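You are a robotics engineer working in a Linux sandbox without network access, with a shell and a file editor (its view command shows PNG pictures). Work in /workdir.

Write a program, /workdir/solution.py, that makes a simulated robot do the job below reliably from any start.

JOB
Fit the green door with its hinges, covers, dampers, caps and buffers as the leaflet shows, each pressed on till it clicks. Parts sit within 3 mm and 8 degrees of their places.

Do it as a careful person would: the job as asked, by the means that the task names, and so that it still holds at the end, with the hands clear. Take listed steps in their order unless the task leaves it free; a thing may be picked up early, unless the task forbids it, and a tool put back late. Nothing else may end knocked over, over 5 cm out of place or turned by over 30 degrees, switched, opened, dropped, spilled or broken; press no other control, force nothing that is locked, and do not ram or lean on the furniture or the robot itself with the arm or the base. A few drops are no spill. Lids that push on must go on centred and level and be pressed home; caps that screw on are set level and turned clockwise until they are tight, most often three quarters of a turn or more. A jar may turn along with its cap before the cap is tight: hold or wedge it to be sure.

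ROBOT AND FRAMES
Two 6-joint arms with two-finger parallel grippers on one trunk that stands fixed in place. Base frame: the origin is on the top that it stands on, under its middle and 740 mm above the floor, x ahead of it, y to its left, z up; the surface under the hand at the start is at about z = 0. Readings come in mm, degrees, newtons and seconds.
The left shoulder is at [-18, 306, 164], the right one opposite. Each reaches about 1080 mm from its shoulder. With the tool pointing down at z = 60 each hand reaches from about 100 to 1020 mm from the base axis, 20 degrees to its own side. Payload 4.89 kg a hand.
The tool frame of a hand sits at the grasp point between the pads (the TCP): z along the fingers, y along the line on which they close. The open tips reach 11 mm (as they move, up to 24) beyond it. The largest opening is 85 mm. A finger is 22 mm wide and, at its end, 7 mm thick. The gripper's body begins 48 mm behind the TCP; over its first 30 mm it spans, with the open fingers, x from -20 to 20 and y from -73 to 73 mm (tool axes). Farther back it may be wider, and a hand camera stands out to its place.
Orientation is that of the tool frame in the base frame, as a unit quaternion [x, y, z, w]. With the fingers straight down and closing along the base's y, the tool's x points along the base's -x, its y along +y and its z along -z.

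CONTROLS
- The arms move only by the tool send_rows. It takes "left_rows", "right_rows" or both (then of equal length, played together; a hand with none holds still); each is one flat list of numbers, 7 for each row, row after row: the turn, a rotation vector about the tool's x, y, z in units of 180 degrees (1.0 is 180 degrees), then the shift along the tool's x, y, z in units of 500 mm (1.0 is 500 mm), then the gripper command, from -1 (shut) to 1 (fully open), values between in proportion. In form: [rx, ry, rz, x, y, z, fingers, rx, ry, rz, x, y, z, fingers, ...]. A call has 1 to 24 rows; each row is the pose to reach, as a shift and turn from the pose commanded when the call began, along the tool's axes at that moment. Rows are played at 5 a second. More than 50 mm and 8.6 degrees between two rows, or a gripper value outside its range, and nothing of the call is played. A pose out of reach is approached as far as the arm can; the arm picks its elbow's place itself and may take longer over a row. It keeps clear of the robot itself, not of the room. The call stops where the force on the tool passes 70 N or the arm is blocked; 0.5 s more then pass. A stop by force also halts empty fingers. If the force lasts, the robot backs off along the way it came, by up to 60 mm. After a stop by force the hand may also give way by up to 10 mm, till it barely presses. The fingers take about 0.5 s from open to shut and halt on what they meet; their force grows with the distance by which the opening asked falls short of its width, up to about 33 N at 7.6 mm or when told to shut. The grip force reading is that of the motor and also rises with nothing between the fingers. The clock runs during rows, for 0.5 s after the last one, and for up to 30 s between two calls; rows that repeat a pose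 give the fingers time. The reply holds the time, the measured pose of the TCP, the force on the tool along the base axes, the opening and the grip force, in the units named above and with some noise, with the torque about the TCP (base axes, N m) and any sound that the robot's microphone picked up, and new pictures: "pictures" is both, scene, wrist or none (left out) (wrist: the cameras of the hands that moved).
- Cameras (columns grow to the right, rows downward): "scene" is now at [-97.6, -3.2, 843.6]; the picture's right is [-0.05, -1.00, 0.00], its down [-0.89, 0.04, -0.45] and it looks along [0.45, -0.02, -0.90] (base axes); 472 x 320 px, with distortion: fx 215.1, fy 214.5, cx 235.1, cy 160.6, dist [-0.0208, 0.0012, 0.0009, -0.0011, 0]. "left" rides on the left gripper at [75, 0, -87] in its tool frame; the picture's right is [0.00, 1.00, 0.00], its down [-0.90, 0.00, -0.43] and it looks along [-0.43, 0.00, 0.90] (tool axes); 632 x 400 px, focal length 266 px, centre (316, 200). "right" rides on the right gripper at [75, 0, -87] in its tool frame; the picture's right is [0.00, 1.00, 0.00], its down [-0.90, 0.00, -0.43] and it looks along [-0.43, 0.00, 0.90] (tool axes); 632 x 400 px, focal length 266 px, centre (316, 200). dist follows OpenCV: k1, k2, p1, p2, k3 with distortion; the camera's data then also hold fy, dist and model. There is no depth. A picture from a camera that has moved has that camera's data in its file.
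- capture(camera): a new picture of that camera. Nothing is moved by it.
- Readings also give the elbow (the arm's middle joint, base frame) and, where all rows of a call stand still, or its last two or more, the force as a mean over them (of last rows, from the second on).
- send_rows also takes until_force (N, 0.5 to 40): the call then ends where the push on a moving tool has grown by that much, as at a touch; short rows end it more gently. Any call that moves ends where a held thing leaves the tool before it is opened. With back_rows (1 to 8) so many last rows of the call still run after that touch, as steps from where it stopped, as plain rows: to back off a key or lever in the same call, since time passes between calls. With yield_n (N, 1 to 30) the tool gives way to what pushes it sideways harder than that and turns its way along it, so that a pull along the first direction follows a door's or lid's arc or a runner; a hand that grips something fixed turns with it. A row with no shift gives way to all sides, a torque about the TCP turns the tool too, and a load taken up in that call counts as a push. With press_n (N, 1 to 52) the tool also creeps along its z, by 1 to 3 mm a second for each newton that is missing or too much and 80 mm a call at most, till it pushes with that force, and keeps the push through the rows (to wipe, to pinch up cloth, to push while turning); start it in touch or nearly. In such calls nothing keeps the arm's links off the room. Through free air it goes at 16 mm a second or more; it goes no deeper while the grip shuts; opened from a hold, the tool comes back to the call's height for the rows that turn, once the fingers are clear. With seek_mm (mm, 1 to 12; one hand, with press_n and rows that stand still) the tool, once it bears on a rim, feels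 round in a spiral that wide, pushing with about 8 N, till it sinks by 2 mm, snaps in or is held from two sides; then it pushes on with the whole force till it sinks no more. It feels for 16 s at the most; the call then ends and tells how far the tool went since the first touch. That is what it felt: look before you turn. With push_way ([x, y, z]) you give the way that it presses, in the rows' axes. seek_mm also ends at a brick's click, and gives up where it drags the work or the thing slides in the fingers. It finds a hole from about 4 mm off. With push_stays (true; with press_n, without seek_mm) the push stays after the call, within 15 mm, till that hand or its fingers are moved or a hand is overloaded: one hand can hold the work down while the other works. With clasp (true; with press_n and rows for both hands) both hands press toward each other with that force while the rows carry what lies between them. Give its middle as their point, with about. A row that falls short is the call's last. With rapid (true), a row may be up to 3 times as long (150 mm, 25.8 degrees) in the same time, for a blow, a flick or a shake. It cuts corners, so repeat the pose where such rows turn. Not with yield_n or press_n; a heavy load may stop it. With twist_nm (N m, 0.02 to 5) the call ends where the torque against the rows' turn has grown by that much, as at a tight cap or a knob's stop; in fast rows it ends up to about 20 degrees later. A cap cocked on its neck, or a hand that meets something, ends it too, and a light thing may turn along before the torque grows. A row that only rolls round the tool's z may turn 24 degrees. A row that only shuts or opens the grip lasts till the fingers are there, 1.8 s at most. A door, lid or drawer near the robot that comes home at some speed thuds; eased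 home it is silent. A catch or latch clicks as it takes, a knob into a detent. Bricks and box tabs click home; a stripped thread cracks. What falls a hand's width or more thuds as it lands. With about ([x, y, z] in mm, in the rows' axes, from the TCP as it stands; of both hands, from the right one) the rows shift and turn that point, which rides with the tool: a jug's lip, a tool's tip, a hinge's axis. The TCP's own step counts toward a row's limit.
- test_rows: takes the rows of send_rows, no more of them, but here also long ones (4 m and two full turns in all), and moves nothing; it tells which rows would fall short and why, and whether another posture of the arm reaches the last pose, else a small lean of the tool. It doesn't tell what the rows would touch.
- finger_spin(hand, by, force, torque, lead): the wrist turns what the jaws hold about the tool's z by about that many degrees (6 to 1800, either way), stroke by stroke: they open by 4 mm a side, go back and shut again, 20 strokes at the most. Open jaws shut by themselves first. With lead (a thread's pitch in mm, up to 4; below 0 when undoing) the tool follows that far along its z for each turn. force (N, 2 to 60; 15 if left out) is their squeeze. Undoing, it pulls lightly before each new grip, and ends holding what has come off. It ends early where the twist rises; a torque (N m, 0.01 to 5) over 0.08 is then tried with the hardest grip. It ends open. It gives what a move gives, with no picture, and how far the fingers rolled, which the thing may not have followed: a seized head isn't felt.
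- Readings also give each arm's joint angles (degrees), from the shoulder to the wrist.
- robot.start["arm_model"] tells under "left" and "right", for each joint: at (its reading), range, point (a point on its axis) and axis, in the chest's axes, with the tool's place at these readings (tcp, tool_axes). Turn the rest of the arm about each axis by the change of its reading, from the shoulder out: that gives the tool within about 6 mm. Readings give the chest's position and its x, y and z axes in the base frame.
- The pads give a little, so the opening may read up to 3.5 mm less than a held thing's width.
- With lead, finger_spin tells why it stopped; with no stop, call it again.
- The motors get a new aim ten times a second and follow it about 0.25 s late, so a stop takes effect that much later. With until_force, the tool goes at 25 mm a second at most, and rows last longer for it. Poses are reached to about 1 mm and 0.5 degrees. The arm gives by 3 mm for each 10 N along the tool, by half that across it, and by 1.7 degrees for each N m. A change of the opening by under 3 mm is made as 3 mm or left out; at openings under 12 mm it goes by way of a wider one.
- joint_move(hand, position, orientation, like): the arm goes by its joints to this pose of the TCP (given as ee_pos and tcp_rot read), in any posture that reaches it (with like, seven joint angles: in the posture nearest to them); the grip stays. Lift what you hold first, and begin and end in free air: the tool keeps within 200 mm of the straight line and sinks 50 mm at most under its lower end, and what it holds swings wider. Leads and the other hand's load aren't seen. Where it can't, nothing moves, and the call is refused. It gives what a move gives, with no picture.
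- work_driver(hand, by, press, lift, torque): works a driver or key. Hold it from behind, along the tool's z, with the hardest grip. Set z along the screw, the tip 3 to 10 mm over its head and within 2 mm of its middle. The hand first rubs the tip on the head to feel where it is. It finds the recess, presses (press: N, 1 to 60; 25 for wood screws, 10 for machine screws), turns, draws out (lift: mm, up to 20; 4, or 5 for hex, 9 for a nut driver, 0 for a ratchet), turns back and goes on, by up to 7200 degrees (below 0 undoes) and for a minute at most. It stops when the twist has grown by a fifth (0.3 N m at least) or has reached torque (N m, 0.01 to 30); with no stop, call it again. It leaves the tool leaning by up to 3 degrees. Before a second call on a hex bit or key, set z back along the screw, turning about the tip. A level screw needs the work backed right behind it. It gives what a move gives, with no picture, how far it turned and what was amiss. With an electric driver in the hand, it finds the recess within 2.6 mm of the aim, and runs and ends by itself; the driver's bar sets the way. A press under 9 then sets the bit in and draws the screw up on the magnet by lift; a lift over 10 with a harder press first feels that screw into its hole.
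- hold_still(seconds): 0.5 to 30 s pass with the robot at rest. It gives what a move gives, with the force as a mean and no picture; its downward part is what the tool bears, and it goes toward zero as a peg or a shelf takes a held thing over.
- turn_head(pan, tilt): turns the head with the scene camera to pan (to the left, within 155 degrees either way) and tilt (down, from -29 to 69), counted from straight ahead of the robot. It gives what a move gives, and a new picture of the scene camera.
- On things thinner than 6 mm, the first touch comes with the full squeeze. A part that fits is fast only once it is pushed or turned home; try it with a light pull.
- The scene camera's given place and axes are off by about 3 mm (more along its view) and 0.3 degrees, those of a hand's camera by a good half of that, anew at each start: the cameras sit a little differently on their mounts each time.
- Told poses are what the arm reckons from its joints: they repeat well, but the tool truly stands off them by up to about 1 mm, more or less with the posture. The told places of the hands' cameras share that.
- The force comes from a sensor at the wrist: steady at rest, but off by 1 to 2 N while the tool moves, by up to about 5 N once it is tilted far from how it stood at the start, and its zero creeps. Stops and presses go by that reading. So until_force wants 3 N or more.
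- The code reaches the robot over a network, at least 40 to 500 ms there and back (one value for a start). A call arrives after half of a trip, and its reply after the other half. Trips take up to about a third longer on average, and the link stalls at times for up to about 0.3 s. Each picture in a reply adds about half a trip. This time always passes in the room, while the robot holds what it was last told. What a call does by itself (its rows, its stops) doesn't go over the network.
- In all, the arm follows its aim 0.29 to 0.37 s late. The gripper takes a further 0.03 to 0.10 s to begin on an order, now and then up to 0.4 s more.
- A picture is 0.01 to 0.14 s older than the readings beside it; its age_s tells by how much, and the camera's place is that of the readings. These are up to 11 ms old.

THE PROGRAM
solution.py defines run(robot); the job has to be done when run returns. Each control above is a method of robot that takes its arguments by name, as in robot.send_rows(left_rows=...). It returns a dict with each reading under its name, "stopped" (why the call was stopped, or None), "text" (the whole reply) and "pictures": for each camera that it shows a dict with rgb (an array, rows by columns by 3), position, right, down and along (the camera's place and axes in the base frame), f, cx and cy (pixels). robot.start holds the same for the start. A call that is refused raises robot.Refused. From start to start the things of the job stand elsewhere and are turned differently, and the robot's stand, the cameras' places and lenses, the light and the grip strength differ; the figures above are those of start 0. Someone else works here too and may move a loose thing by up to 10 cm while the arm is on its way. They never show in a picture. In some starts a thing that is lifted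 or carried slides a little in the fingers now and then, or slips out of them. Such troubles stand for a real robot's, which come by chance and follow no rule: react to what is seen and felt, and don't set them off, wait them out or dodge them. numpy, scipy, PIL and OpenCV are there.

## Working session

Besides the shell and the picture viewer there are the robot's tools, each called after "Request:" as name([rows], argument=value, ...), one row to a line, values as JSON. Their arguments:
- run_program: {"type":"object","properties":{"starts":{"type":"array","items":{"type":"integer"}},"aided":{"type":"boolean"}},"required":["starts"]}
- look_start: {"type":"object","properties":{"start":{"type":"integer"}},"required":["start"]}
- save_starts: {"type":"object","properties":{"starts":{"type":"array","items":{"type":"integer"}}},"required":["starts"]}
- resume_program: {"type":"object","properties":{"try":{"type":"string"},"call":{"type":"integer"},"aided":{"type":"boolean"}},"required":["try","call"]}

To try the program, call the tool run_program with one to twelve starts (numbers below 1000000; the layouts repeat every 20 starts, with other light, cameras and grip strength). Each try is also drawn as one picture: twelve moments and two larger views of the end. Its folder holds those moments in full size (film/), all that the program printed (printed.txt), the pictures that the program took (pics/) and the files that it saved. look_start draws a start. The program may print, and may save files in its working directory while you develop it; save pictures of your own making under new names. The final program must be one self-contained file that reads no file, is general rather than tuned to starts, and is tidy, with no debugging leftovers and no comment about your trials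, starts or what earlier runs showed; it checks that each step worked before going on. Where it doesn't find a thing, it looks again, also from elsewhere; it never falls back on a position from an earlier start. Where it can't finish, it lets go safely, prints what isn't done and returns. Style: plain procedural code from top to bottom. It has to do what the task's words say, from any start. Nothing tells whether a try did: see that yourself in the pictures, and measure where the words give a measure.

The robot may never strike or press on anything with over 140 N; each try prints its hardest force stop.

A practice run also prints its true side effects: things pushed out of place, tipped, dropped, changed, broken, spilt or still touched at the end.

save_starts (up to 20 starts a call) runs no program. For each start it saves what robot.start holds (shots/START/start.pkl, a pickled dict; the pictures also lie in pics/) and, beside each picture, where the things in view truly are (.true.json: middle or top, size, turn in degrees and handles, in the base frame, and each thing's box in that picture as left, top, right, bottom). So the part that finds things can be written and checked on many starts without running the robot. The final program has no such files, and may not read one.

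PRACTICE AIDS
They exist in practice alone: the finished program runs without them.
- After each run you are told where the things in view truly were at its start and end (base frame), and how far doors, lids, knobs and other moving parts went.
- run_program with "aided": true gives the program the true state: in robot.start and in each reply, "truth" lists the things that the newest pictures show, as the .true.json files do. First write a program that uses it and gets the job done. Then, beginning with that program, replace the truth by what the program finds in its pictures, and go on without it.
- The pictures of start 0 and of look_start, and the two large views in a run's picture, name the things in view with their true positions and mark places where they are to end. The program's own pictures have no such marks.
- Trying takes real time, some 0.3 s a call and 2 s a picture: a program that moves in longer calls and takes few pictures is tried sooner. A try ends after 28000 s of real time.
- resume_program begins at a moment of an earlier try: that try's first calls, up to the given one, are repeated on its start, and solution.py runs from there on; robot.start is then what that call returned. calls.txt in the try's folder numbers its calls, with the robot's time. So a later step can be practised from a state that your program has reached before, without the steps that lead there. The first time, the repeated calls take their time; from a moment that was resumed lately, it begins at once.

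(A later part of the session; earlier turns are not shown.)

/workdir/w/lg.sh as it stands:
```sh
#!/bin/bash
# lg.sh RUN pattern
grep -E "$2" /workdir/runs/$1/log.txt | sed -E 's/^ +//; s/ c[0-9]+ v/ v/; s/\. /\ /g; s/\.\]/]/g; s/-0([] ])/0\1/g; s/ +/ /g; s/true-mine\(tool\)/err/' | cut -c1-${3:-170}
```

```bash
cd /workdir && w/lg.sh 017_start2 "==|Setback|plan_carry|shove" 170 | head -14; w/lg.sh 021_start28 "Setback|plan_carry|shove" 170
```

```text
== hinge c41 t63 setbacks 0
[90 v21] plan_carry hinge to seat c14 r w16/36 t1 at [27 0 30] room 0 -> r w16/28 t15 at [27 0 30] room 0 [234 162] cpu 3
== hinge c87 t154 setbacks 0
[163 v29] plan_carry hinge to seat NONE cpu 0
[163 v29] plan_carry hinge ASIDE c187 l w20/32 t35 at [39 16 22] room 6 -> l w20/32 t35 at [39 16 22] room 0 [374 77] cpu 4
== hinge c112 t204 setbacks 1
[209 v33] plan_carry hinge to seat c6 r w16/36 t16 at [31 0 30] room 0 -> r w16/28 t0 at [31 0 30] room 0 [249 -67] cpu 0
== cover c169 t295 setbacks 0
[302 v43] plan_carry cover to seat c9 r w69/85 t4 at [0 0 14] room 1 -> r w69/81 t0 at [0 0 14] room 1 [243 163] cpu 1
== cover c204 t353 setbacks 0
[361 v50] plan_carry cover to seat c34 l w23/43 t8 at [ 0 24 22] room 4 -> l w23/35 t0 at [ 0 24 22] room 0 [257 -66] cpu 1
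Setback: the cover is not seen to lie on its seat.
== cover c284 t476 setbacks 1
[492 v57] plan_carry cover to seat c8 r w69/85 t2 at [0 0 15] room 0 -> r w69/81 t0 at [0 0 15] room 0 [257 -68] cpu 0
[76 v21] plan_carry hinge to seat c4 l w16/36 t16 at [31 0 32] room 0 e4 -> l w16/28 t0 at [31 0 32] room 0 e0 [352 205] cpu 3
[135 v29] plan_carry hinge to seat c7 r w16/36 t3 at [31 0 33] room 0 e0 -> r w16/28 t0 at [31 0 33] room 0 e0 [353 -25] cpu 0
Setback: a cover is not where it was thought to be.
[238 v43] plan_carry cover to seat c10 r w69/85 t0 at [0 0 15] room 0 e6 -> r w69/81 t0 at [0 0 15] room 0 e0 [345 -25] cpu 1
[288 v50] plan_carry cover to seat c70 r w23/35 t12 at [ 0 -28 24] room 4 e41 -> r w23/35 t15 at [ 0 -28 24] room 0 e6 [341 205] cpu 0
[288 v50] plan_carry cover ASIDE c76 r w23/35 t12 at [ 0 -28 24] room 4 e42 -> r w23/35 t15 at [ 0 -28 24] room 0 e10 [243 89] cpu 1
[288 v50] plan_carry cover to seat c70 r w23/35 t12 at [ 0 -28 24] room 4 e41 -> r w23/35 t15 at [ 0 -28 24] room 0 e6 [341 205] cpu 0
[288 v50] plan_carry cover to seat c70 r w23/35 t12 at [ 0 -28 24] room 4 e41 -> r w23/35 t15 at [ 0 -28 24] room 0 e6 [341 205] cpu 0
[350 v59] plan_carry damper to seat c12 l w23/43 t15 at [-4 0 19] room 0 e4 -> l w23/35 t15 at [-4 0 19] room 0 e7 [383 205] cpu 1
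[422 v66] plan_carry damper to seat c93 r w21/41 t45 at [-22 -9 0] room 0 e10 -> l w23/35 t0 at [ 6 0 15] room 0 e9 [386 -24] HANDOVER cpu 4
[523 v75] plan_carry cap to seat c17 l w22/42 t0 at [0 0 20] room 0 e14 -> l w22/34 t0 at [0 0 20] room 0 e3 [415 206] cpu 1
[602 v84] plan_carry cap to seat NONE cpu 0
[602 v84] plan_carry cap ASIDE NONE cpu 1
[602 v84] plan_carry cap to seat NONE cpu 0
[602 v84] plan_carry cap ASIDE NONE cpu 1
[602 v84] plan_carry cap to seat NONE cpu 7
[602 v84] plan_carry cap ASIDE c54 l w30/50 t45 at [ 0 9 20] room 1 e20 -> l w30/42 t45 at [ 0 9 20] room 0 e16 [243 109] cpu 1
[650 v88] plan_carry cap to seat c5 r w22/42 t0 at [ 3 0 20] room 0 e1 -> r w22/34 t0 at [ 3 0 20] room 0 e3 [418 -24] cpu 0
[722 v97] plan_carry buffer to seat c38 l w14/34 t54 at [-11 0 23] room 0 e26 -> l w14/26 t15 at [-11 0 23] room 1 e12 lift 5 [203 246] cpu 2
[722 v97] plan_carry buffer to seat c38 l w14/34 t54 at [-11 0 23] room 0 e26 -> l w14/26 t15 at [-11 0 23] room 1 e12 lift 5 [203 246] cpu 0
[800 v107] plan_carry buffer to seat NONE cpu 2
[800 v107] plan_carry buffer ASIDE c48 l w14/18 t15 at [-23 0 9] room 24 e28 -> l w14/26 t15 at [-23 0 9] room 0 e5 [243 109] cpu 2
[800 v107] plan_carry buffer to seat NONE cpu 2
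[800 v107] plan_carry buffer ASIDE c49 l w14/18 t15 at [-23 0 9] room 24 e28 -> l w14/26 t15 at [-23 0 9] room 0 e6 [244 69] cpu 2
[800 v107] plan_carry buffer to seat NONE cpu 2
[846 v111] plan_carry buffer to seat c47 l w8/28 t0 at [-20 0 -14] room 0 e2 -> r w14/26 t0 at [0 0 25] room 0 e3 lift 3 [208 -69] HANDOVER cpu 2
```

Request:
run_program(starts=[27,29,31,33,34,35], aided=true)

```text
start 27: the program ran to its end; ended at 828 s after 494 calls; force stops 0; side effects: none; picture: runs/022_start27/film.png
truly, at the start (base frame, mm): green cupboard door middle [305.0, -11.0, 25.0], turned -112.0 degrees; cup hinge middle [189.0, 272.0, 18.0], turned 65.0 degrees; cup hinge middle [487.0, -393.0, 19.0], turned 179.0 degrees; cup cover middle [321.0, 343.0, 13.0], turned 113.0 degrees; cup cover middle [254.0, -231.0, 13.0], turned -32.0 degrees; hinge damper middle [476.0, 348.0, 20.0], turned -47.0 degrees; hinge damper middle [291.0, -315.0, 20.0], turned -178.0 degrees; arm cap middle [236.0, 357.0, 15.0], turned 61.0 degrees; arm cap middle [363.0, -337.0, 15.0], turned 59.0 degrees; door buffer middle [345.0, 252.0, 16.0], turned -25.0 degrees; door buffer middle [531.0, -262.0, 7.0], turned -30.0 degrees; leaflet middle [625.0, -10.0, 133.0], turned -90.0 degrees; hinge parts board middle [365.0, -10.0, 13.0], turned -90.0 degrees; cracked rubber mount middle [293.0, -655.0, 28.0], turned -90.0 degrees; new rubber mount middle [293.0, -695.0, 28.0], turned -90.0 degrees; cracked rubber mount middle [248.0, -655.0, 28.0], turned -90.0 degrees
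truly, at the end (base frame, mm): green cupboard door middle [306.0, -12.0, 25.0], turned -113.0 degrees; cup hinge middle [447.0, 54.0, 41.0], turned -113.0 degrees; cup hinge middle [358.0, -158.0, 41.0], turned -113.0 degrees; cup cover middle [409.0, 70.0, 39.0], turned 68.0 degrees; cup cover middle [321.0, -142.0, 39.0], turned 67.0 degrees; hinge damper middle [443.0, 56.0, 58.0], turned -112.0 degrees; hinge damper middle [355.0, -156.0, 58.0], turned -113.0 degrees; arm cap middle [478.0, 41.0, 53.0], turned 67.0 degrees; arm cap middle [389.0, -171.0, 53.0], turned -112.0 degrees; door buffer middle [178.0, -129.0, 34.0], turned 60.0 degrees; door buffer middle [299.0, 162.0, 34.0], turned -57.0 degrees; hinge parts board middle [366.0, -10.0, 13.0], turned -90.0 degrees; leaflet middle [625.0, -10.0, 133.0], turned -90.0 degrees
Setback: the left arm did not get where it was sent: it fell short.
All parts are fitted.
dev: sim 828.4 real 1747 cpu 68 views 102

start 29: the program ran to its end; ended at 920 s after 494 calls; force stops 0; side effects: none; picture: runs/022_start29/film.png
truly, at the start (base frame, mm): green cupboard door middle [301.0, 5.0, 25.0], turned -80.0 degrees; cup hinge middle [453.0, 298.0, 32.0], turned -90.0 degrees; cup hinge middle [405.0, -286.0, 32.0], turned -100.0 degrees; cup cover middle [292.0, 340.0, 13.0], turned -100.0 degrees; cup cover middle [234.0, -312.0, 13.0], turned -54.0 degrees; hinge damper middle [351.0, 309.0, 20.0], turned 135.0 degrees; hinge damper middle [298.0, -261.0, 20.0], turned 102.0 degrees; arm cap middle [359.0, -365.0, 13.0], turned 7.0 degrees; pad plate middle [395.0, -675.0, 5.0], turned -90.0 degrees; spares block middle [225.0, -625.0, 8.0], turned -90.0 degrees; leaflet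 middle [559.0, -800.0, 133.0], turned -90.0 degrees
truly, at the end (base frame, mm): green cupboard door middle [305.0, 8.0, 25.0], turned -81.0 degrees; cup hinge middle [391.0, 138.0, 41.0], turned -81.0 degrees; cup hinge middle [426.0, -90.0, 41.0], turned -81.0 degrees; cup cover middle [386.0, -96.0, 39.0], turned -81.0 degrees; cup cover middle [350.0, 131.0, 39.0], turned 99.0 degrees; hinge damper middle [387.0, 137.0, 58.0], turned -81.0 degrees; hinge damper middle [422.0, -90.0, 58.0], turned -81.0 degrees; arm cap middle [459.0, -84.0, 53.0], turned 99.0 degrees; arm cap middle [424.0, 143.0, 53.0], turned 99.0 degrees; door buffer middle [208.0, 153.0, 34.0], turned -87.0 degrees; hinge parts board middle [366.0, 40.0, 13.0], turned -90.0 degrees; leaflet middle [625.0, 40.0, 133.0], turned -90.0 degrees
Setback: a cap is not where it was thought to be.
All parts are fitted.
dev: sim 920.2 real 1840 cpu 81 views 114

start 31: the program ran to its end; ended at 1066 s after 528 calls; force stops 0; side effects: none; picture: runs/022_start31/film.png
truly, at the start (base frame, mm): green cupboard door middle [257.0, 41.0, 22.0], turned -166.0 degrees; cup hinge middle [407.0, 291.0, 26.0], turned 110.0 degrees; cup hinge middle [400.0, -256.0, 32.0], turned -90.0 degrees; cup cover middle [163.0, 322.0, 11.0], turned -119.0 degrees; cup cover middle [192.0, -236.0, 13.0], turned -15.0 degrees; hinge damper middle [470.0, 391.0, 14.0], turned -167.0 degrees; arm cap middle [256.0, 382.0, 15.0], turned 159.0 degrees; arm cap middle [317.0, -366.0, 15.0], turned -147.0 degrees; door buffer middle [235.0, 264.0, 15.0], turned -100.0 degrees; leaflet middle [575.0, -10.0, 133.0], turned -90.0 degrees; hinge parts board middle [313.0, 2.0, 13.0], turned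 -90.0 degrees; pad plate middle [345.0, -725.0, 5.0], turned -90.0 degrees; leaflet middle [509.0, -850.0, 133.0], turned -90.0 degrees; spares block middle [175.0, -675.0, 8.0], turned -90.0 degrees; cracked rubber mount middle [108.0, -655.0, 28.0], turned -90.0 degrees
truly, at the end (base frame, mm): green cupboard door middle [260.0, 41.0, 22.0], turned -167.0 degrees; cup hinge middle [395.0, -37.0, 34.0], turned -167.0 degrees; cup hinge middle [171.0, -87.0, 34.0], turned -168.0 degrees; cup cover middle [386.0, 4.0, 34.0], turned -168.0 degrees; cup cover middle [162.0, -47.0, 34.0], turned 13.0 degrees; hinge damper middle [395.0, -33.0, 51.0], turned -167.0 degrees; hinge damper middle [170.0, -84.0, 51.0], turned -167.0 degrees; arm cap middle [403.0, -70.0, 45.0], turned -168.0 degrees; arm cap middle [178.0, -121.0, 45.0], turned 12.0 degrees; door buffer middle [90.0, 77.0, 35.0], turned -41.0 degrees; leaflet middle [575.0, -10.0, 133.0], turned -90.0 degrees; hinge parts board middle [315.0, 4.0, 13.0], turned -90.0 degrees
All parts are fitted.
dev: sim 1065.9 real 2192 cpu 68 views 104

start 33: the program ran to its end; ended at 858 s after 500 calls; force stops 0; side effects: none; picture: runs/022_start33/film.png
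truly, at the start (base frame, mm): green cupboard door middle [297.0, 36.0, 25.0], turned 123.0 degrees; cup hinge middle [252.0, 402.0, 24.0], turned -116.0 degrees; cup hinge middle [240.0, -303.0, 22.0], turned 148.0 degrees; cup cover middle [264.0, 349.0, 13.0], turned 71.0 degrees; cup cover middle [267.0, -342.0, 12.0], turned -88.0 degrees; hinge damper middle [311.0, 275.0, 20.0], turned 29.0 degrees; hinge damper middle [533.0, -297.0, 13.0], turned 108.0 degrees; arm cap middle [514.0, 386.0, 15.0], turned 85.0 degrees; arm cap middle [353.0, -358.0, 15.0], turned 151.0 degrees; door buffer middle [325.0, -313.0, 16.0], turned 145.0 degrees; new rubber mount middle [293.0, -645.0, 28.0], turned -90.0 degrees; new rubber mount middle [248.0, -645.0, 28.0], turned -90.0 degrees; new rubber mount middle [203.0, -645.0, 28.0], turned -90.0 degrees; pad plate middle [395.0, -675.0, 5.0], turned -90.0 degrees; cracked rubber mount middle [293.0, -605.0, 28.0], turned -90.0 degrees; cracked rubber mount middle [248.0, -605.0, 28.0], turned -90.0 degrees
truly, at the end (base frame, mm): green cupboard door middle [298.0, 36.0, 25.0], turned 122.0 degrees; cup hinge middle [148.0, 78.0, 41.0], turned 122.0 degrees; cup hinge middle [270.0, -117.0, 41.0], turned 122.0 degrees; cup cover middle [304.0, -95.0, 39.0], turned -58.0 degrees; cup cover middle [182.0, 99.0, 39.0], turned -58.0 degrees; hinge damper middle [151.0, 80.0, 58.0], turned 122.0 degrees; hinge damper middle [273.0, -115.0, 58.0], turned 122.0 degrees; arm cap middle [119.0, 60.0, 53.0], turned 122.0 degrees; arm cap middle [241.0, -135.0, 53.0], turned -58.0 degrees; door buffer middle [443.0, -59.0, 34.0], turned 115.0 degrees; hinge parts board middle [366.0, 40.0, 13.0], turned -90.0 degrees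; cracked rubber mount middle [293.0, -605.0, 28.0], turned -90.0 degrees; cracked rubber mount middle [248.0, -605.0, 28.0], turned -90.0 degrees; new rubber mount middle [293.0, -645.0, 28.0], turned -90.0 degrees; cracked rubber mount middle [203.0, -605.0, 28.0], turned -90.0 degrees; new rubber mount middle [248.0, -645.0, 28.0], turned -90.0 degrees
Setback: a damper is not where it was thought to be.
All parts are fitted.
dev: sim 858.3 real 1814 cpu 73 views 107

start 34: the program ran to its end; ended at 1030 s after 511 calls; force stops 0; side effects: none; picture: runs/022_start34/film.png
truly, at the start (base frame, mm): green cupboard door middle [357.0, 119.0, 25.0], turned 93.0 degrees; cup hinge middle [451.0, 350.0, 32.0], turned -90.0 degrees; cup hinge middle [528.0, -254.0, 19.0], turned -106.0 degrees; cup cover middle [288.0, -255.0, 13.0], turned 69.0 degrees; hinge damper middle [330.0, 436.0, 20.0], turned 150.0 degrees; hinge damper middle [274.0, -152.0, 20.0], turned 104.0 degrees; arm cap middle [348.0, -305.0, 15.0], turned -13.0 degrees; door buffer middle [374.0, -147.0, 16.0], turned -1.0 degrees; cracked rubber mount middle [293.0, -555.0, 28.0], turned -90.0 degrees; cracked rubber mount middle [248.0, -555.0, 28.0], turned -90.0 degrees; new rubber mount middle [293.0, -595.0, 28.0], turned -90.0 degrees; pad plate middle [395.0, -625.0, 5.0], turned -90.0 degrees
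truly, at the end (base frame, mm): green cupboard door middle [357.0, 119.0, 25.0], turned 93.0 degrees; cup hinge middle [247.0, 229.0, 41.0], turned 93.0 degrees; cup hinge middle [258.0, 0.0, 41.0], turned 93.0 degrees; cup cover middle [288.0, 231.0, 39.0], turned 93.0 degrees; cup cover middle [299.0, 2.0, 39.0], turned -87.0 degrees; hinge damper middle [251.0, 230.0, 58.0], turned 93.0 degrees; hinge damper middle [262.0, 0.0, 58.0], turned 93.0 degrees; arm cap middle [214.0, 228.0, 53.0], turned 92.0 degrees; arm cap middle [224.0, -2.0, 53.0], turned -87.0 degrees; door buffer middle [438.0, -35.0, 34.0], turned 153.0 degrees; leaflet middle [625.0, 90.0, 133.0], turned -90.0 degrees; hinge parts board middle [365.0, 92.0, 13.0], turned -90.0 degrees; cracked rubber mount middle [293.0, -555.0, 28.0], turned -90.0 degrees
All parts are fitted.
dev: sim 1029.3 real 2111 cpu 85 views 108

start 35: the program ran to its end; ended at 819 s after 502 calls; force stops 0; side effects: none; picture: runs/022_start35/film.png
truly, at the start (base frame, mm): green cupboard door middle [330.0, 90.0, 25.0], turned -90.0 degrees; cup hinge middle [453.0, 348.0, 32.0], turned -90.0 degrees; cup hinge middle [320.0, -335.0, 13.0], turned 102.0 degrees; cup cover middle [281.0, 478.0, 13.0], turned 176.0 degrees; cup cover middle [507.0, -284.0, 12.0], turned -154.0 degrees; hinge damper middle [543.0, 422.0, 12.0], turned -30.0 degrees; hinge damper middle [193.0, -128.0, 12.0], turned 168.0 degrees; arm cap middle [301.0, 356.0, 15.0], turned -4.0 degrees; arm cap middle [498.0, -142.0, 15.0], turned -145.0 degrees; door buffer middle [362.0, 525.0, 9.0], turned -133.0 degrees; leaflet middle [559.0, -750.0, 133.0], turned -90.0 degrees; pad plate middle [395.0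, -625.0, 5.0], turned -90.0 degrees; spares block middle [225.0, -575.0, 8.0], turned -90.0 degrees
truly, at the end (base frame, mm): green cupboard door middle [333.0, 91.0, 25.0], turned -90.0 degrees; cup hinge middle [438.0, 206.0, 41.0], turned -90.0 degrees; cup hinge middle [438.0, -24.0, 41.0], turned -90.0 degrees; cup cover middle [397.0, 206.0, 39.0], turned 90.0 degrees; cup cover middle [397.0, -24.0, 39.0], turned -90.0 degrees; hinge damper middle [434.0, -24.0, 58.0], turned -90.0 degrees; hinge damper middle [434.0, 206.0, 58.0], turned -90.0 degrees; arm cap middle [471.0, -24.0, 53.0], turned -90.0 degrees; arm cap middle [471.0, 206.0, 53.0], turned 90.0 degrees; door buffer middle [260.0, 249.0, 34.0], turned 62.0 degrees; door buffer middle [260.0, -67.0, 34.0], turned 28.0 degrees; hinge parts board middle [366.0, 90.0, 13.0], turned -90.0 degrees
All parts are fitted.
dev: sim 818.7 real 1720 cpu 60 views 105
```

```bash
cd /workdir; grep -B6 -A8 "SHORT" runs/022_start27/log.txt | cut -c1-200; for r in 27 29 31 33 34 35; do echo "-- $r"; grep -h "heard\|feel_in\|HANDOVER\|ASIDE\|NONE" runs/022_start$r/log.txt | cut -c1-150 | grep -v time_s; done; cat build.sh
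```

```text
  [707 c431 v92] plan_carry buffer to seat c50 l w8/28 t0 at [-20.   0. -14.] room 0 e1 -> r w14/26 t0 at [-0.  0. 25.] room 0 e7 lift 3 [ 176. -129.] HANDOVER cpu 8
  [728 c437 v93] come_down l short -0.5
  [730 c438 v93] close_on o7.2 f[-1. -0.  0.]
  [746 c446 v95] check_hand 0.58x2 o7.2 d[1.5 0.2 -1.7][0. -0. -0.] true-mine(tool) [ 2.2 -0.1 -1.4]
  [755 c451 v95] come_down r short 0.1
  [756 c452 v95] close_on o12.8 f[2. 4. 2.]
  <c455> SHORT left at [ 64.   1. 105.  85. 117. -80.] gap 24 goal [ 35. -15.  60.  45.  90. -79.] other [36. 26. 88. 71. 78. -0.]
Setback: the left arm did not get where it was sent: it fell short.
 == buffer c456 t763 setbacks 1
  [763 c457 v96] check_hand 0.49 o13.2 d[0.1 0. 0.1][-0. 0. 0.] true-mine(tool) [ 1.9 -0.1 -1.6]
  [763 c457 v96] plan_leave r w14/26 t0 at [-1. -0. 25.] room 0 e0 lift 3
  [774 c460 v97] check_hand 0.39 o13.2 d[-0.8 0.2 -0.5][0. 0. -0.] true-mine(tool) [ 1.9 -0.1 -2.4]
  [774 c460 v97] track_door 0.78 d[-0.1 2.  0.][-0.2 -0.  0.]
  [783 c463 v97] come_down l short 3.6
  [785 c464 v97] hold_door (([-159.9,   19.9,   -0.4]), ([-4.,  2., 15.]))
-- 27
  [587 c371 v83] plan_carry buffer to seat c69 r w8/20 t15 at [-24.   0. -10.] room 3 e6 -> l w14/26 t0 at [ 4.  0. 25.] room 0 e6 lift 3 [298. 163.] 
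  [688 c417 v89] feel_in moved [-0.4 -0.1 -7. ]
  [707 c431 v92] plan_carry buffer to seat c50 l w8/28 t0 at [-20.   0. -14.] room 0 e1 -> r w14/26 t0 at [-0.  0. 25.] room 0 e7 lift 3 [ 176. -129.]
  [801 c474 v99] feel_in moved [-0.5 -1.7 -7.7]
-- 29
  [137 c67 v25] feel_in moved [-0.3  0.  -8.2]
  [592 c330 v81] feel_in moved [ 0.2  0.5 -8.3]
  [700 c387 v93] plan_carry buffer to seat c60 l w8/28 t0 at [-20.   0. -14.] room 0 e12 -> r w14/26 t0 at [-0.  0. 25.] room 0 e6 lift 3 [ 257. -160.
  [803 c434 v101] feel_in moved [-0.9  0.  -8.5]
  [816 c443 v104] plan_carry buffer to seat c67 r w8/28 t0 at [-20.   0. -14.] room 0 e17 -> l w14/26 t0 at [-0.  0. 25.] room 0 e7 lift 3 [209. 152.]
-- 31
  [365 c192 v46] plan_carry cover ASIDE c78 r w69/85 t8 at [-4.  0. 16.] room 0 e46 -> r w69/81 t12 at [-4.  0. 16.] room 2 e20 [259.  36.] cpu 1
  [365 c192 v46] plan_carry cover ASIDE c75 r w69/85 t8 at [-4.  0. 16.] room 0 e45 -> r w69/81 t12 at [-4.  0. 16.] room 2 e18 [240.  31.] cpu 1
  [461 c225 v52] feel_in moved [-0.4 -3.1 -0.8]
  [660 c323 v69] plan_carry cap ASIDE c39 l w30/50 t0 at [ 0.  6. 22.] room 0 e15 -> l w30/42 t2 at [ 0.  6. 22.] room 0 e9 [240.  30.] cpu 0
  [831 c410 v85] plan_carry buffer to seat c64 r w8/28 t15 at [-22.   0. -10.] room 0 e4 -> l w14/26 t2 at [ 4.  0. 25.] room 0 e6 lift 3 [397. 147.] 
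-- 33
  [657 c394 v89] plan_carry buffer to seat c49 r w8/28 t0 at [-20.   0. -14.] room 0 e3 -> l w14/26 t0 at [-0.  0. 25.] room 0 e4 lift 3 [276. 209.] H
  [736 c431 v95] feel_in moved [-1.2 -1.2 -8.9]
  [749 c439 v98] plan_carry buffer to seat c51 l w8/28 t0 at [-20.   0. -14.] room 0 e3 -> r w14/26 t0 at [-0.  0. 25.] room 0 e6 lift 3 [444. -60.] H
-- 34
  [151 c68 v25] feel_in moved [-1.2  0.  -9.5]
  [229 c109 v33] feel_in moved [-0.9  0.4 -9. ]
  [690 c357 v81] plan_carry buffer to seat c59 r w8/28 t0 at [-20.   0. -14.] room 0 e11 -> l w14/26 t0 at [-0.  0. 25.] room 0 e6 lift 3 [422. 281.] 
  [837 c426 v93] plan_carry buffer to seat NONE cpu 10
  [837 c426 v93] plan_carry buffer ASIDE c8 r w18/38 t0 at [-20.   5.   0.] room 0 e0 -> r w18/30 t0 at [-20.   5.   0.] room 0 e1 [ 321. -173.] cpu 1
  [891 c449 v97] plan_carry buffer to seat c61 l w8/28 t0 at [-20.   0. -14.] room 0 e13 -> r w14/26 t0 at [-0.  0. 25.] room 0 e6 lift 3 [437. -35.] 
-- 35
  [301 c198 v51] plan_carry damper to seat c57 l w39/59 t0 at [ -6. -19.   4.] room 0 e0 -> r w23/35 t0 at [-0.  0. 19.] room 0 e3 [436. -24.] HANDOVE
  [387 c254 v60] plan_carry damper to seat c59 r w39/59 t0 at [ -6. -19.   8.] room 0 e1 -> l w23/35 t0 at [-0.  0. 19.] room 0 e3 [437. 204.] HANDOVE
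  [623 c400 v85] plan_carry buffer to seat c68 l w8/28 t0 at [-22.   0. -14.] room 0 e20 -> r w14/26 t0 at [-0.  0. 25.] room 0 e3 lift 3 [257. -69.] 
  [711 c438 v93] feel_in moved [ 2.2  1.2 -7. ]
  [726 c449 v96] plan_carry buffer to seat c69 l w8/28 t0 at [  0.   0. -27.] room 0 e2 -> r w14/26 t0 at [-0.  0. 25.] room 0 e9 lift 3 [258. 248.] H
#!/bin/bash
# build.sh            -> clean solution.py ; build.sh dev [experiment.py] -> with hooks
cd /workdir
python3 - "$@" <<'P'
import glob,sys
parts=[open(f).read().strip('\n') for f in sorted(glob.glob('src/[a-z]_*.py'))]
if len(sys.argv)>1:
    parts+= [open(f).read().strip('\n') for f in ['w/hooks.py']+sys.argv[2:]]
open('solution.py','w').write('\n\n\n'.join(parts)+'\n')
P
python3 -c "import ast;ast.parse(open('solution.py').read())" && wc -l solution.py
```

View /workdir/runs/022_start31/film.png

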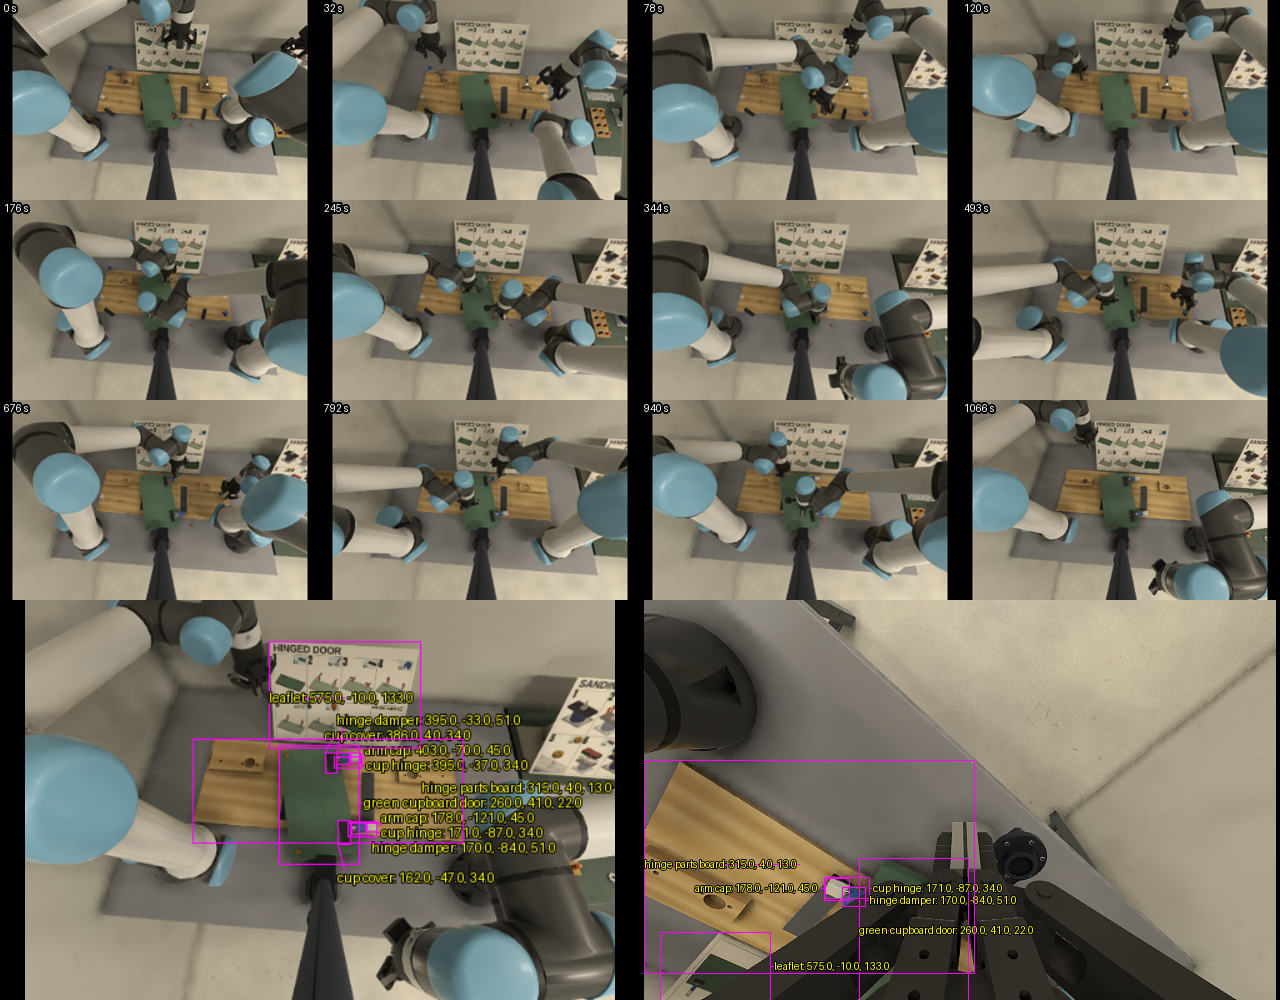

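```bash
cd /workdir && sed -n 1,59p src/a_geom.py; cat src/b_models.py | head -165
```

```text
"""Fit a cupboard door with its hinges, covers, dampers, caps and buffers.

Lengths are in mm, angles in degrees, forces in newtons. A pose is a 4 x 4 matrix. A box is a
4 x 4 matrix that maps the cube from -1 to 1 onto it.
"""
import contextlib
import functools
import itertools
import math
from types import SimpleNamespace

import cv2
import numpy as np
from numpy.linalg import inv, norm
from scipy.optimize import linprog
from scipy.spatial import ConvexHull
from scipy.spatial.transform import Rotation

X, Y, Z = 0, 1, 2
HANDS = ("left", "right")
OTHER = {"left": "right", "right": "left"}
W = SimpleNamespace()       # all that is known of the robot and the scene


class Setback(Exception):
    """A step did not work out; it may be tried again."""


class NoView(Setback):
    """No camera can be brought to where it would see a place."""


# ---------------------------------------------------------------- geometry

def turn(axis, degrees):
    a = np.radians(degrees)
    i, j = (axis + 1) % 3, (axis + 2) % 3
    T = np.zeros(np.shape(a) + (4, 4))
    T[..., axis, axis] = T[..., 3, 3] = 1
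    T[..., i, i] = T[..., j, j] = np.cos(a)
    T[..., j, i] = np.sin(a)
    T[..., i, j] = -np.sin(a)
    return T


def shift(x, y, z):
    T = np.eye(4)
    T[:3, 3] = x, y, z
    return T


def spin(vector):
    T = np.eye(4)
    T[:3, :3] = Rotation.from_rotvec(vector, degrees=True).as_matrix()
    return T


def rotation_vector(T):
    return Rotation.from_matrix(T[..., :3, :3]).as_rotvec(degrees=True)
# ---------------------------------------------------------------- shapes of the things

def solid(points, rounding=0.0):
    points = np.array(points, float)
    hull = ConvexHull(points)
    low, high = points.min(0), points.max(0)
    return SimpleNamespace(points=points, hull=hull, rounding=rounding,
                           planes=np.unique(hull.equations.round(5) + 0.0, axis=0),
                           box=box(low[X], high[X], low[Y], high[Y], low[Z], high[Z]))


def block(x0, x1, y0, y1, z0, z1, rounding=0.0):
    return solid(list(itertools.product((x0, x1), (y0, y1), (z0, z1))), rounding)


def circle(radius, count):
    a = np.arange(count) * 2 * np.pi / count
    return radius * np.c_[np.cos(a), np.sin(a)]


def peg(x, y, z0, z1, radius, count=20, rounding=0.0):
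    return solid([(x + a, y + b, z) for z in (z0, z1) for a, b in circle(radius, count)], rounding)


def prism(outline, half_width):
    return solid([(x, y, z) for x, z in outline for y in (-half_width, half_width)])


def disc(x, y, z, radius, count=12):
    """Outline of a round mark, as a polygon whose sides have their middles on the circle."""
    return np.c_[circle(radius / math.cos(math.pi / count), count) + (x, y), np.full(count, z)]


def within(solids, points):
    inside = np.zeros(len(points), bool)
    for s in solids:
        inside |= (points @ s.planes[:, :3].T + s.planes[:, 3]).max(1) < 0
    return inside


SHARP, SMOOTH, SPOT, RIM = 0, 1, 2, 3


def make_model(solids, spots=(), rims=(), step=1.5):
    """A shape with points along all edges that a camera may see; spots are dark, rims of any shade."""
    rows = []

    def along(a, b):
        count = max(1, round(norm(b - a) / step))
        return a + np.outer((np.arange(count) + 0.5) / count, b - a)

    for s in solids:
        for i, triangle in enumerate(s.hull.simplices):
            for k, j in enumerate(s.hull.neighbors[i]):
                n1, n2 = s.hull.equations[i, :3], s.hull.equations[j, :3]
                if j < i or n1 @ n2 > 0.9999:
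                    continue
                a, b = s.points[np.delete(triangle, k)]
                points = along(a, b)
                for p, q in ((n1, n2), (n2, n1)):
                    points = points[~within(solids, points + 0.2 * unit(p - q * (p @ q)) - 0.02 * q)]
                style = (SHARP, s.rounding) if n1 @ n2 < 0.8 else (SMOOTH, 0)
                rows += [np.r_[p, unit(b - a), n1, n2, style] for p in points]
    for outlines, style in ((spots, SPOT), (rims, RIM)):
        for outline in outlines:
            for a, b in zip(outline, np.roll(outline, -1, 0)):
                rows += [np.r_[p, unit(b - a), UP, UP, style, 0] for p in along(a, b)]
    rows = np.array(rows)
    points = np.concatenate([s.points for s in solids])
    middle = (points.min(0) + points.max(0)) / 2
    return SimpleNamespace(solids=solids, boxes=np.array([s.box for s in solids]), points=points, middle=middle,
                           radius=norm(points - middle, axis=1).max(), at=rows[:, :3], along=rows[:, 3:6],
                           n1=rows[:, 6:9], n2=rows[:, 9:12], style=rows[:, 12], rounding=rows[:, 13:])


# The door and the board have their long sides along x. The door's origin is on its top, the board's on the
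# table. A hinge's origin is the middle of its cup, level with the door's top; its arm runs along x.
DOOR_THICKNESS, BOARD_TOP, STRIP_TOP, JIG_TOP = 19.0, 9.0, 15.0, 25.0
CUPS = [shift(x, 72.5, 0) @ turn(Z, 90) for x in (-115, 115)]
BUFFER_HOLES = [shift(x, -73, 0) for x in (-158, 158)]
JIG_BORES = [shift(x, 54.6, JIG_TOP) @ turn(Z, 90) for x in (-258, 258)]
HINGE_DOTS = [(-6, -24, 2, 2.85), (-6, 24, 2, 2.85), (60, 0, 22, 3.95), (74, 0, 22, 2.9)]
HINGE_SLOT = np.array([(25, -4, 22), (43, -4, 22), (43, 4, 22), (25, 4, 22.0)])

MODELS = {
    "door": make_model(
        [block(-180, 180, -95, 95, -DOOR_THICKNESS, 0)],
        [disc(*put(cup, (-6, y, 0)), 4) for cup in CUPS for y in (-24, 24)]
        + [disc(*hole[:3, 3], 4) for hole in BUFFER_HOLES],
        [disc(*cup[:3, 3], 17.6, 32) for cup in CUPS], step=6),
    "board": make_model(
        [block(-400, 400, -150, 150, 0, BOARD_TOP)]
        + [block(s * 100, s * 140, -125, 55, BOARD_TOP, STRIP_TOP) for s in (-1, 1)]
        + [block(s * 215, s * 385, 25, 95, BOARD_TOP, JIG_TOP) for s in (-1, 1)],
        [disc(*put(bore, (-6, y, 0)), 4) for bore in JIG_BORES for y in (-24, 24)]
        + [disc(x, 55, JIG_TOP, 4) for x in (-353, 353)],
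        [disc(*bore[:3, 3], 17.8, 24) for bore in JIG_BORES], step=8),
    "hinge": make_model(
        [block(-18, 1, -31, 31, 0, 2), block(17, 83, -8, 8, 8, 22, 0.7), peg(0, 0, -11, 0, 17.2, 24),
         peg(-6, -24, -9, 0, 3.8, 12), peg(-6, 24, -9, 0, 3.8, 12),
         prism([(4.5, 1), (4.5, 7), (7, 12.5), (11, 17), (17, 19.5), (17, 1)], 7.2),
         prism([(17, 1), (26, 1), (29.5, 8), (17, 8)], 7.2)],
        [disc(*dot) for dot in HINGE_DOTS] + [HINGE_SLOT], step=2),
    "cover": make_model(
        [block(-11.5, 11.5, -34.5, 34.5, -2, 4, 1.7),
         block(-11.5, 11.5, -34.5, -31.5, -4, -2), block(-11.5, 11.5, 31.5, 34.5, -4, -2)]),
    "damper": make_model(
        [block(-14, 14, -11.5, 11.5, -1.5, 10.5, 1.7),
         block(-14, 14, -11.5, -8.5, -10.5, -1.5), block(-14, 14, 8.5, 11.5, -10.5, -1.5),
         solid([(x, a, 4.5 + b) for x in (-25, -14) for a, b in circle(3.5, 16)], 1.0)]),
    "cap": make_model(
        [block(-15, 15, -11.2, 11.2, 3, 6, 0.6), block(-15, 15, -11.2, -8.4, -6, 3), block(-15, 15, 8.4, 11.2, -6, 3)]),
    "buffer": make_model([peg(0, 0, -0.9, 9, 6.85, 36, 1.8), peg(0, 0, -9, -0.9, 3.8, 24, 1.5)], step=1),
}

# What stands round the board, in the board's axes.
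LEAFLET = shift(0, 163, 0) @ turn(X, -28.7) @ box(-212, 212, 0, 10, 0, 305)
SURROUNDINGS = np.array([
    box(-700, 1500, -450, 400, -100, 0),        # table
    LEAFLET, box(-212, 212, 260, 400, 0, 170),  # leaflet and its stand
    box(-700, 1500, 365, 600, 0, 1200),         # wall behind
    box(-800, -590, -1200, 400, 0, 1200),       # wall to the left
    box(-700, 1500, 105, 400, 620, 1200), box(-700, 1500, 240, 400, 480, 620),      # shelf and its brackets
    box(545, 1500, -340, 400, 0, 60), box(680, 1500, -340, 400, 0, 170),            # the next bench
    box(620, 1500, 85, 400, 0, 130), box(620, 1500, 150, 400, 0, 275),              # and its leaflet
])
HEAD_POST = np.array([box(-50, 50, -50, 50, 0, 70), box(-110, 80, -30, 30, 65, 110),
                      shift(-2, 0, 100) @ turn(Y, -9) @ box(-26, 26, -26, 26, 0, 700),
                      box(-220, -40, -90, 90, 740, 950)])


# The board with the wide bores of its jigs left open.
BOARD_BOXES = np.array(
    [*MODELS["board"].boxes[:3]]
    + [box(s * x0, s * x1, y0, y1, BOARD_TOP, z) for s in (-1, 1) for x0, x1, y0, y1, z in (
        (215, 240, 25, 95, JIG_TOP), (276, 385, 25, 95, JIG_TOP), (240, 276, 25, 36.6, JIG_TOP),
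        (240, 276, 72.6, 95, JIG_TOP), (240, 276, 36, 73, JIG_TOP - 13))]
    + [bore @ turn(Z, a) @ box(17.8, 26, -8, 8, -13, 0) for bore in JIG_BORES for a in range(0, 360, 30) if a % 90])

# Where each kind of part belongs on the door.
SEATS = {
    "hinge": CUPS,
    "cover": [cup @ shift(-8.5, 0, 4.3) for cup in CUPS],
    "damper": [cup @ shift(33.9, 0, 23.5) for cup in CUPS],
    "cap": [cup @ shift(65.9, 0, 18.5) for cup in CUPS],
    "buffer": BUFFER_HOLES,
}


def assembly(middle=MODELS["door"].middle, radius=np.inf):
    """The door and the parts that are fast on it, as one shape, with its edges within a radius of a point."""
    pieces = [(MODELS["door"], np.eye(4))] + [(MODELS[p.kind], p.seat) for p in W.parts if p.seat is not None]
    points = np.concatenate([put(T, m.at) for m, T in pieces])
    near = norm(points - middle, axis=1) < radius
    whole = SimpleNamespace(middle=middle, at=points[near])
    whole.solids = [SimpleNamespace(planes=s.planes @ inv(T)) for m, T in pieces for s in m.solids]
    for name in "along", "n1", "n2":
        setattr(whole, name, np.concatenate([getattr(m, name) @ T[:3, :3].T for m, T in pieces])[near])
    for name in "style", "rounding":
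        setattr(whole, name, np.concatenate([getattr(m, name) for m, _ in pieces])[near])
    return whole


def free_seats(kind):
    taken = [p.seat[:3, 3] for p in W.parts if p.kind == kind and p.seat is not None]
```

```bash
cd /workdir && ./build.sh && python3 - <<'E'
import ast,re,collections
s=open('solution.py').read(); t=ast.parse(s)
names=collections.Counter(n.id for n in ast.walk(t) if isinstance(n,ast.Name) and isinstance(n.ctx,ast.Load))
for n in t.body:
    if isinstance(n,(ast.FunctionDef,ast.ClassDef)) and not names[n.name]: print('unused def',n.name)
    if isinstance(n,ast.Assign):
        for x in ast.walk(n.targets[0]):
            if isinstance(x,ast.Name) and not names[x.id]: print('unused const',x.id)
    if isinstance(n,(ast.Import,ast.ImportFrom)):
        for a in n.names:
            if not names[a.asname or a.name]: print('unused import',a.name)
for f in ast.walk(t):
    if isinstance(f,ast.FunctionDef):
        used={n.id for n in ast.walk(f) if isinstance(n,ast.Name) and isinstance(n.ctx,ast.Load)}
        for n in ast.walk(f):
            if isinstance(n,ast.Name) and isinstance(n.ctx,ast.Store) and n.id not in used and n.id!='_': print('unused local',f.name,n.id)
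        for a in f.args.args:
            if a.arg not in used: print('unused arg',f.name,a.arg)
attrs=collections.Counter(n.attr for n in ast.walk(t) if isinstance(n,ast.Attribute) and isinstance(n.ctx,ast.Load))
for n in ast.walk(t):
    if isinstance(n,ast.Call) and getattr(n.func,'id','')=='SimpleNamespace':
        for k in n.keywords:
            if k.arg and not attrs[k.arg]: print('unused field',k.arg)
L=s.split('\n'); print([(i+1,len(l)) for i,l in enumerate(L) if len(l)>120])
E
```

```text
2407 solution.py
unused def run
[(661, 121), (706, 121), (1073, 122), (1171, 125), (1532, 122), (1555, 133), (1570, 125), (1684, 127), (1734, 124), (1794, 122), (1816, 121)]
```

```bash
cd /workdir && awk 'length>120{print FILENAME":"FNR": "$0}' src/*.py
```

```text
src/c_arm.py:317:          for swing in (-25, -10, 10, 35, 60, 100, 135) for lift, elbow in ((-5, 110), (-25, 120), (-40, 135), (-15, 60))]
src/d_see.py:22:     return SimpleNamespace(camera=camera, bare=np.concatenate(boxes[:3]), told=told, focal=focal, centre=centre, rgb=rgb,
src/d_tparts.py:141:     poses = [shift(*seed) @ turn(Z, a) @ attitude @ shift(*-np.array(anchor)) for attitude in attitudes for a in headings]
src/e_look.py:29:              if not behind_boxes(np.array([target + 14 * UP]), eye, large)[0] and arm_gap(hand, q, extra, boxes, other) > 14)
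src/f_plan.py:44:         for degrees, offset in itertools.product(range(0, 360, 15), np.arange(-48, 55, 1.0 if kind == "buffer" else 3.0)):
src/f_plan.py:67:     return 10 * shortfall(box_gap(g.pose[k] @ gripper_boxes(g.width[k] + 4 + (g.cost[k] >= PINCH)), MODELS[kind].boxes, 3), 0.9, 1.9)
src/f_plan.py:82:     return np.concatenate([wide, gripper_boxes((width + gape) / 2)[:10:5], shift(0, 0, -15) @ wide, shift(0, 0, -35) @ wide])
src/f_plan.py:196:                 best = SimpleNamespace(cost=cost, pick=stop_at(pick, hand, k), place=stop_at(places[j], hand, k), meeting=None)
src/f_plan.py:246:             moving = np.concatenate([swept_fingers(one.width, min(one.width + wider, FULL_OPEN)), gripper_boxes(one.width)])
src/f_plan.py:306:                (W.board @ shift(0, -215, 0), 300, 20, np.concatenate([things, W.door @ MODELS["door"].boxes, HEAD_POST]))]
src/f_plan.py:328:             pose = shift(*point - ground[:3, 3]) @ ground @ shift(0, 0, 0.5 - put(pose, model.points)[:, Z].min()) @ pose
```

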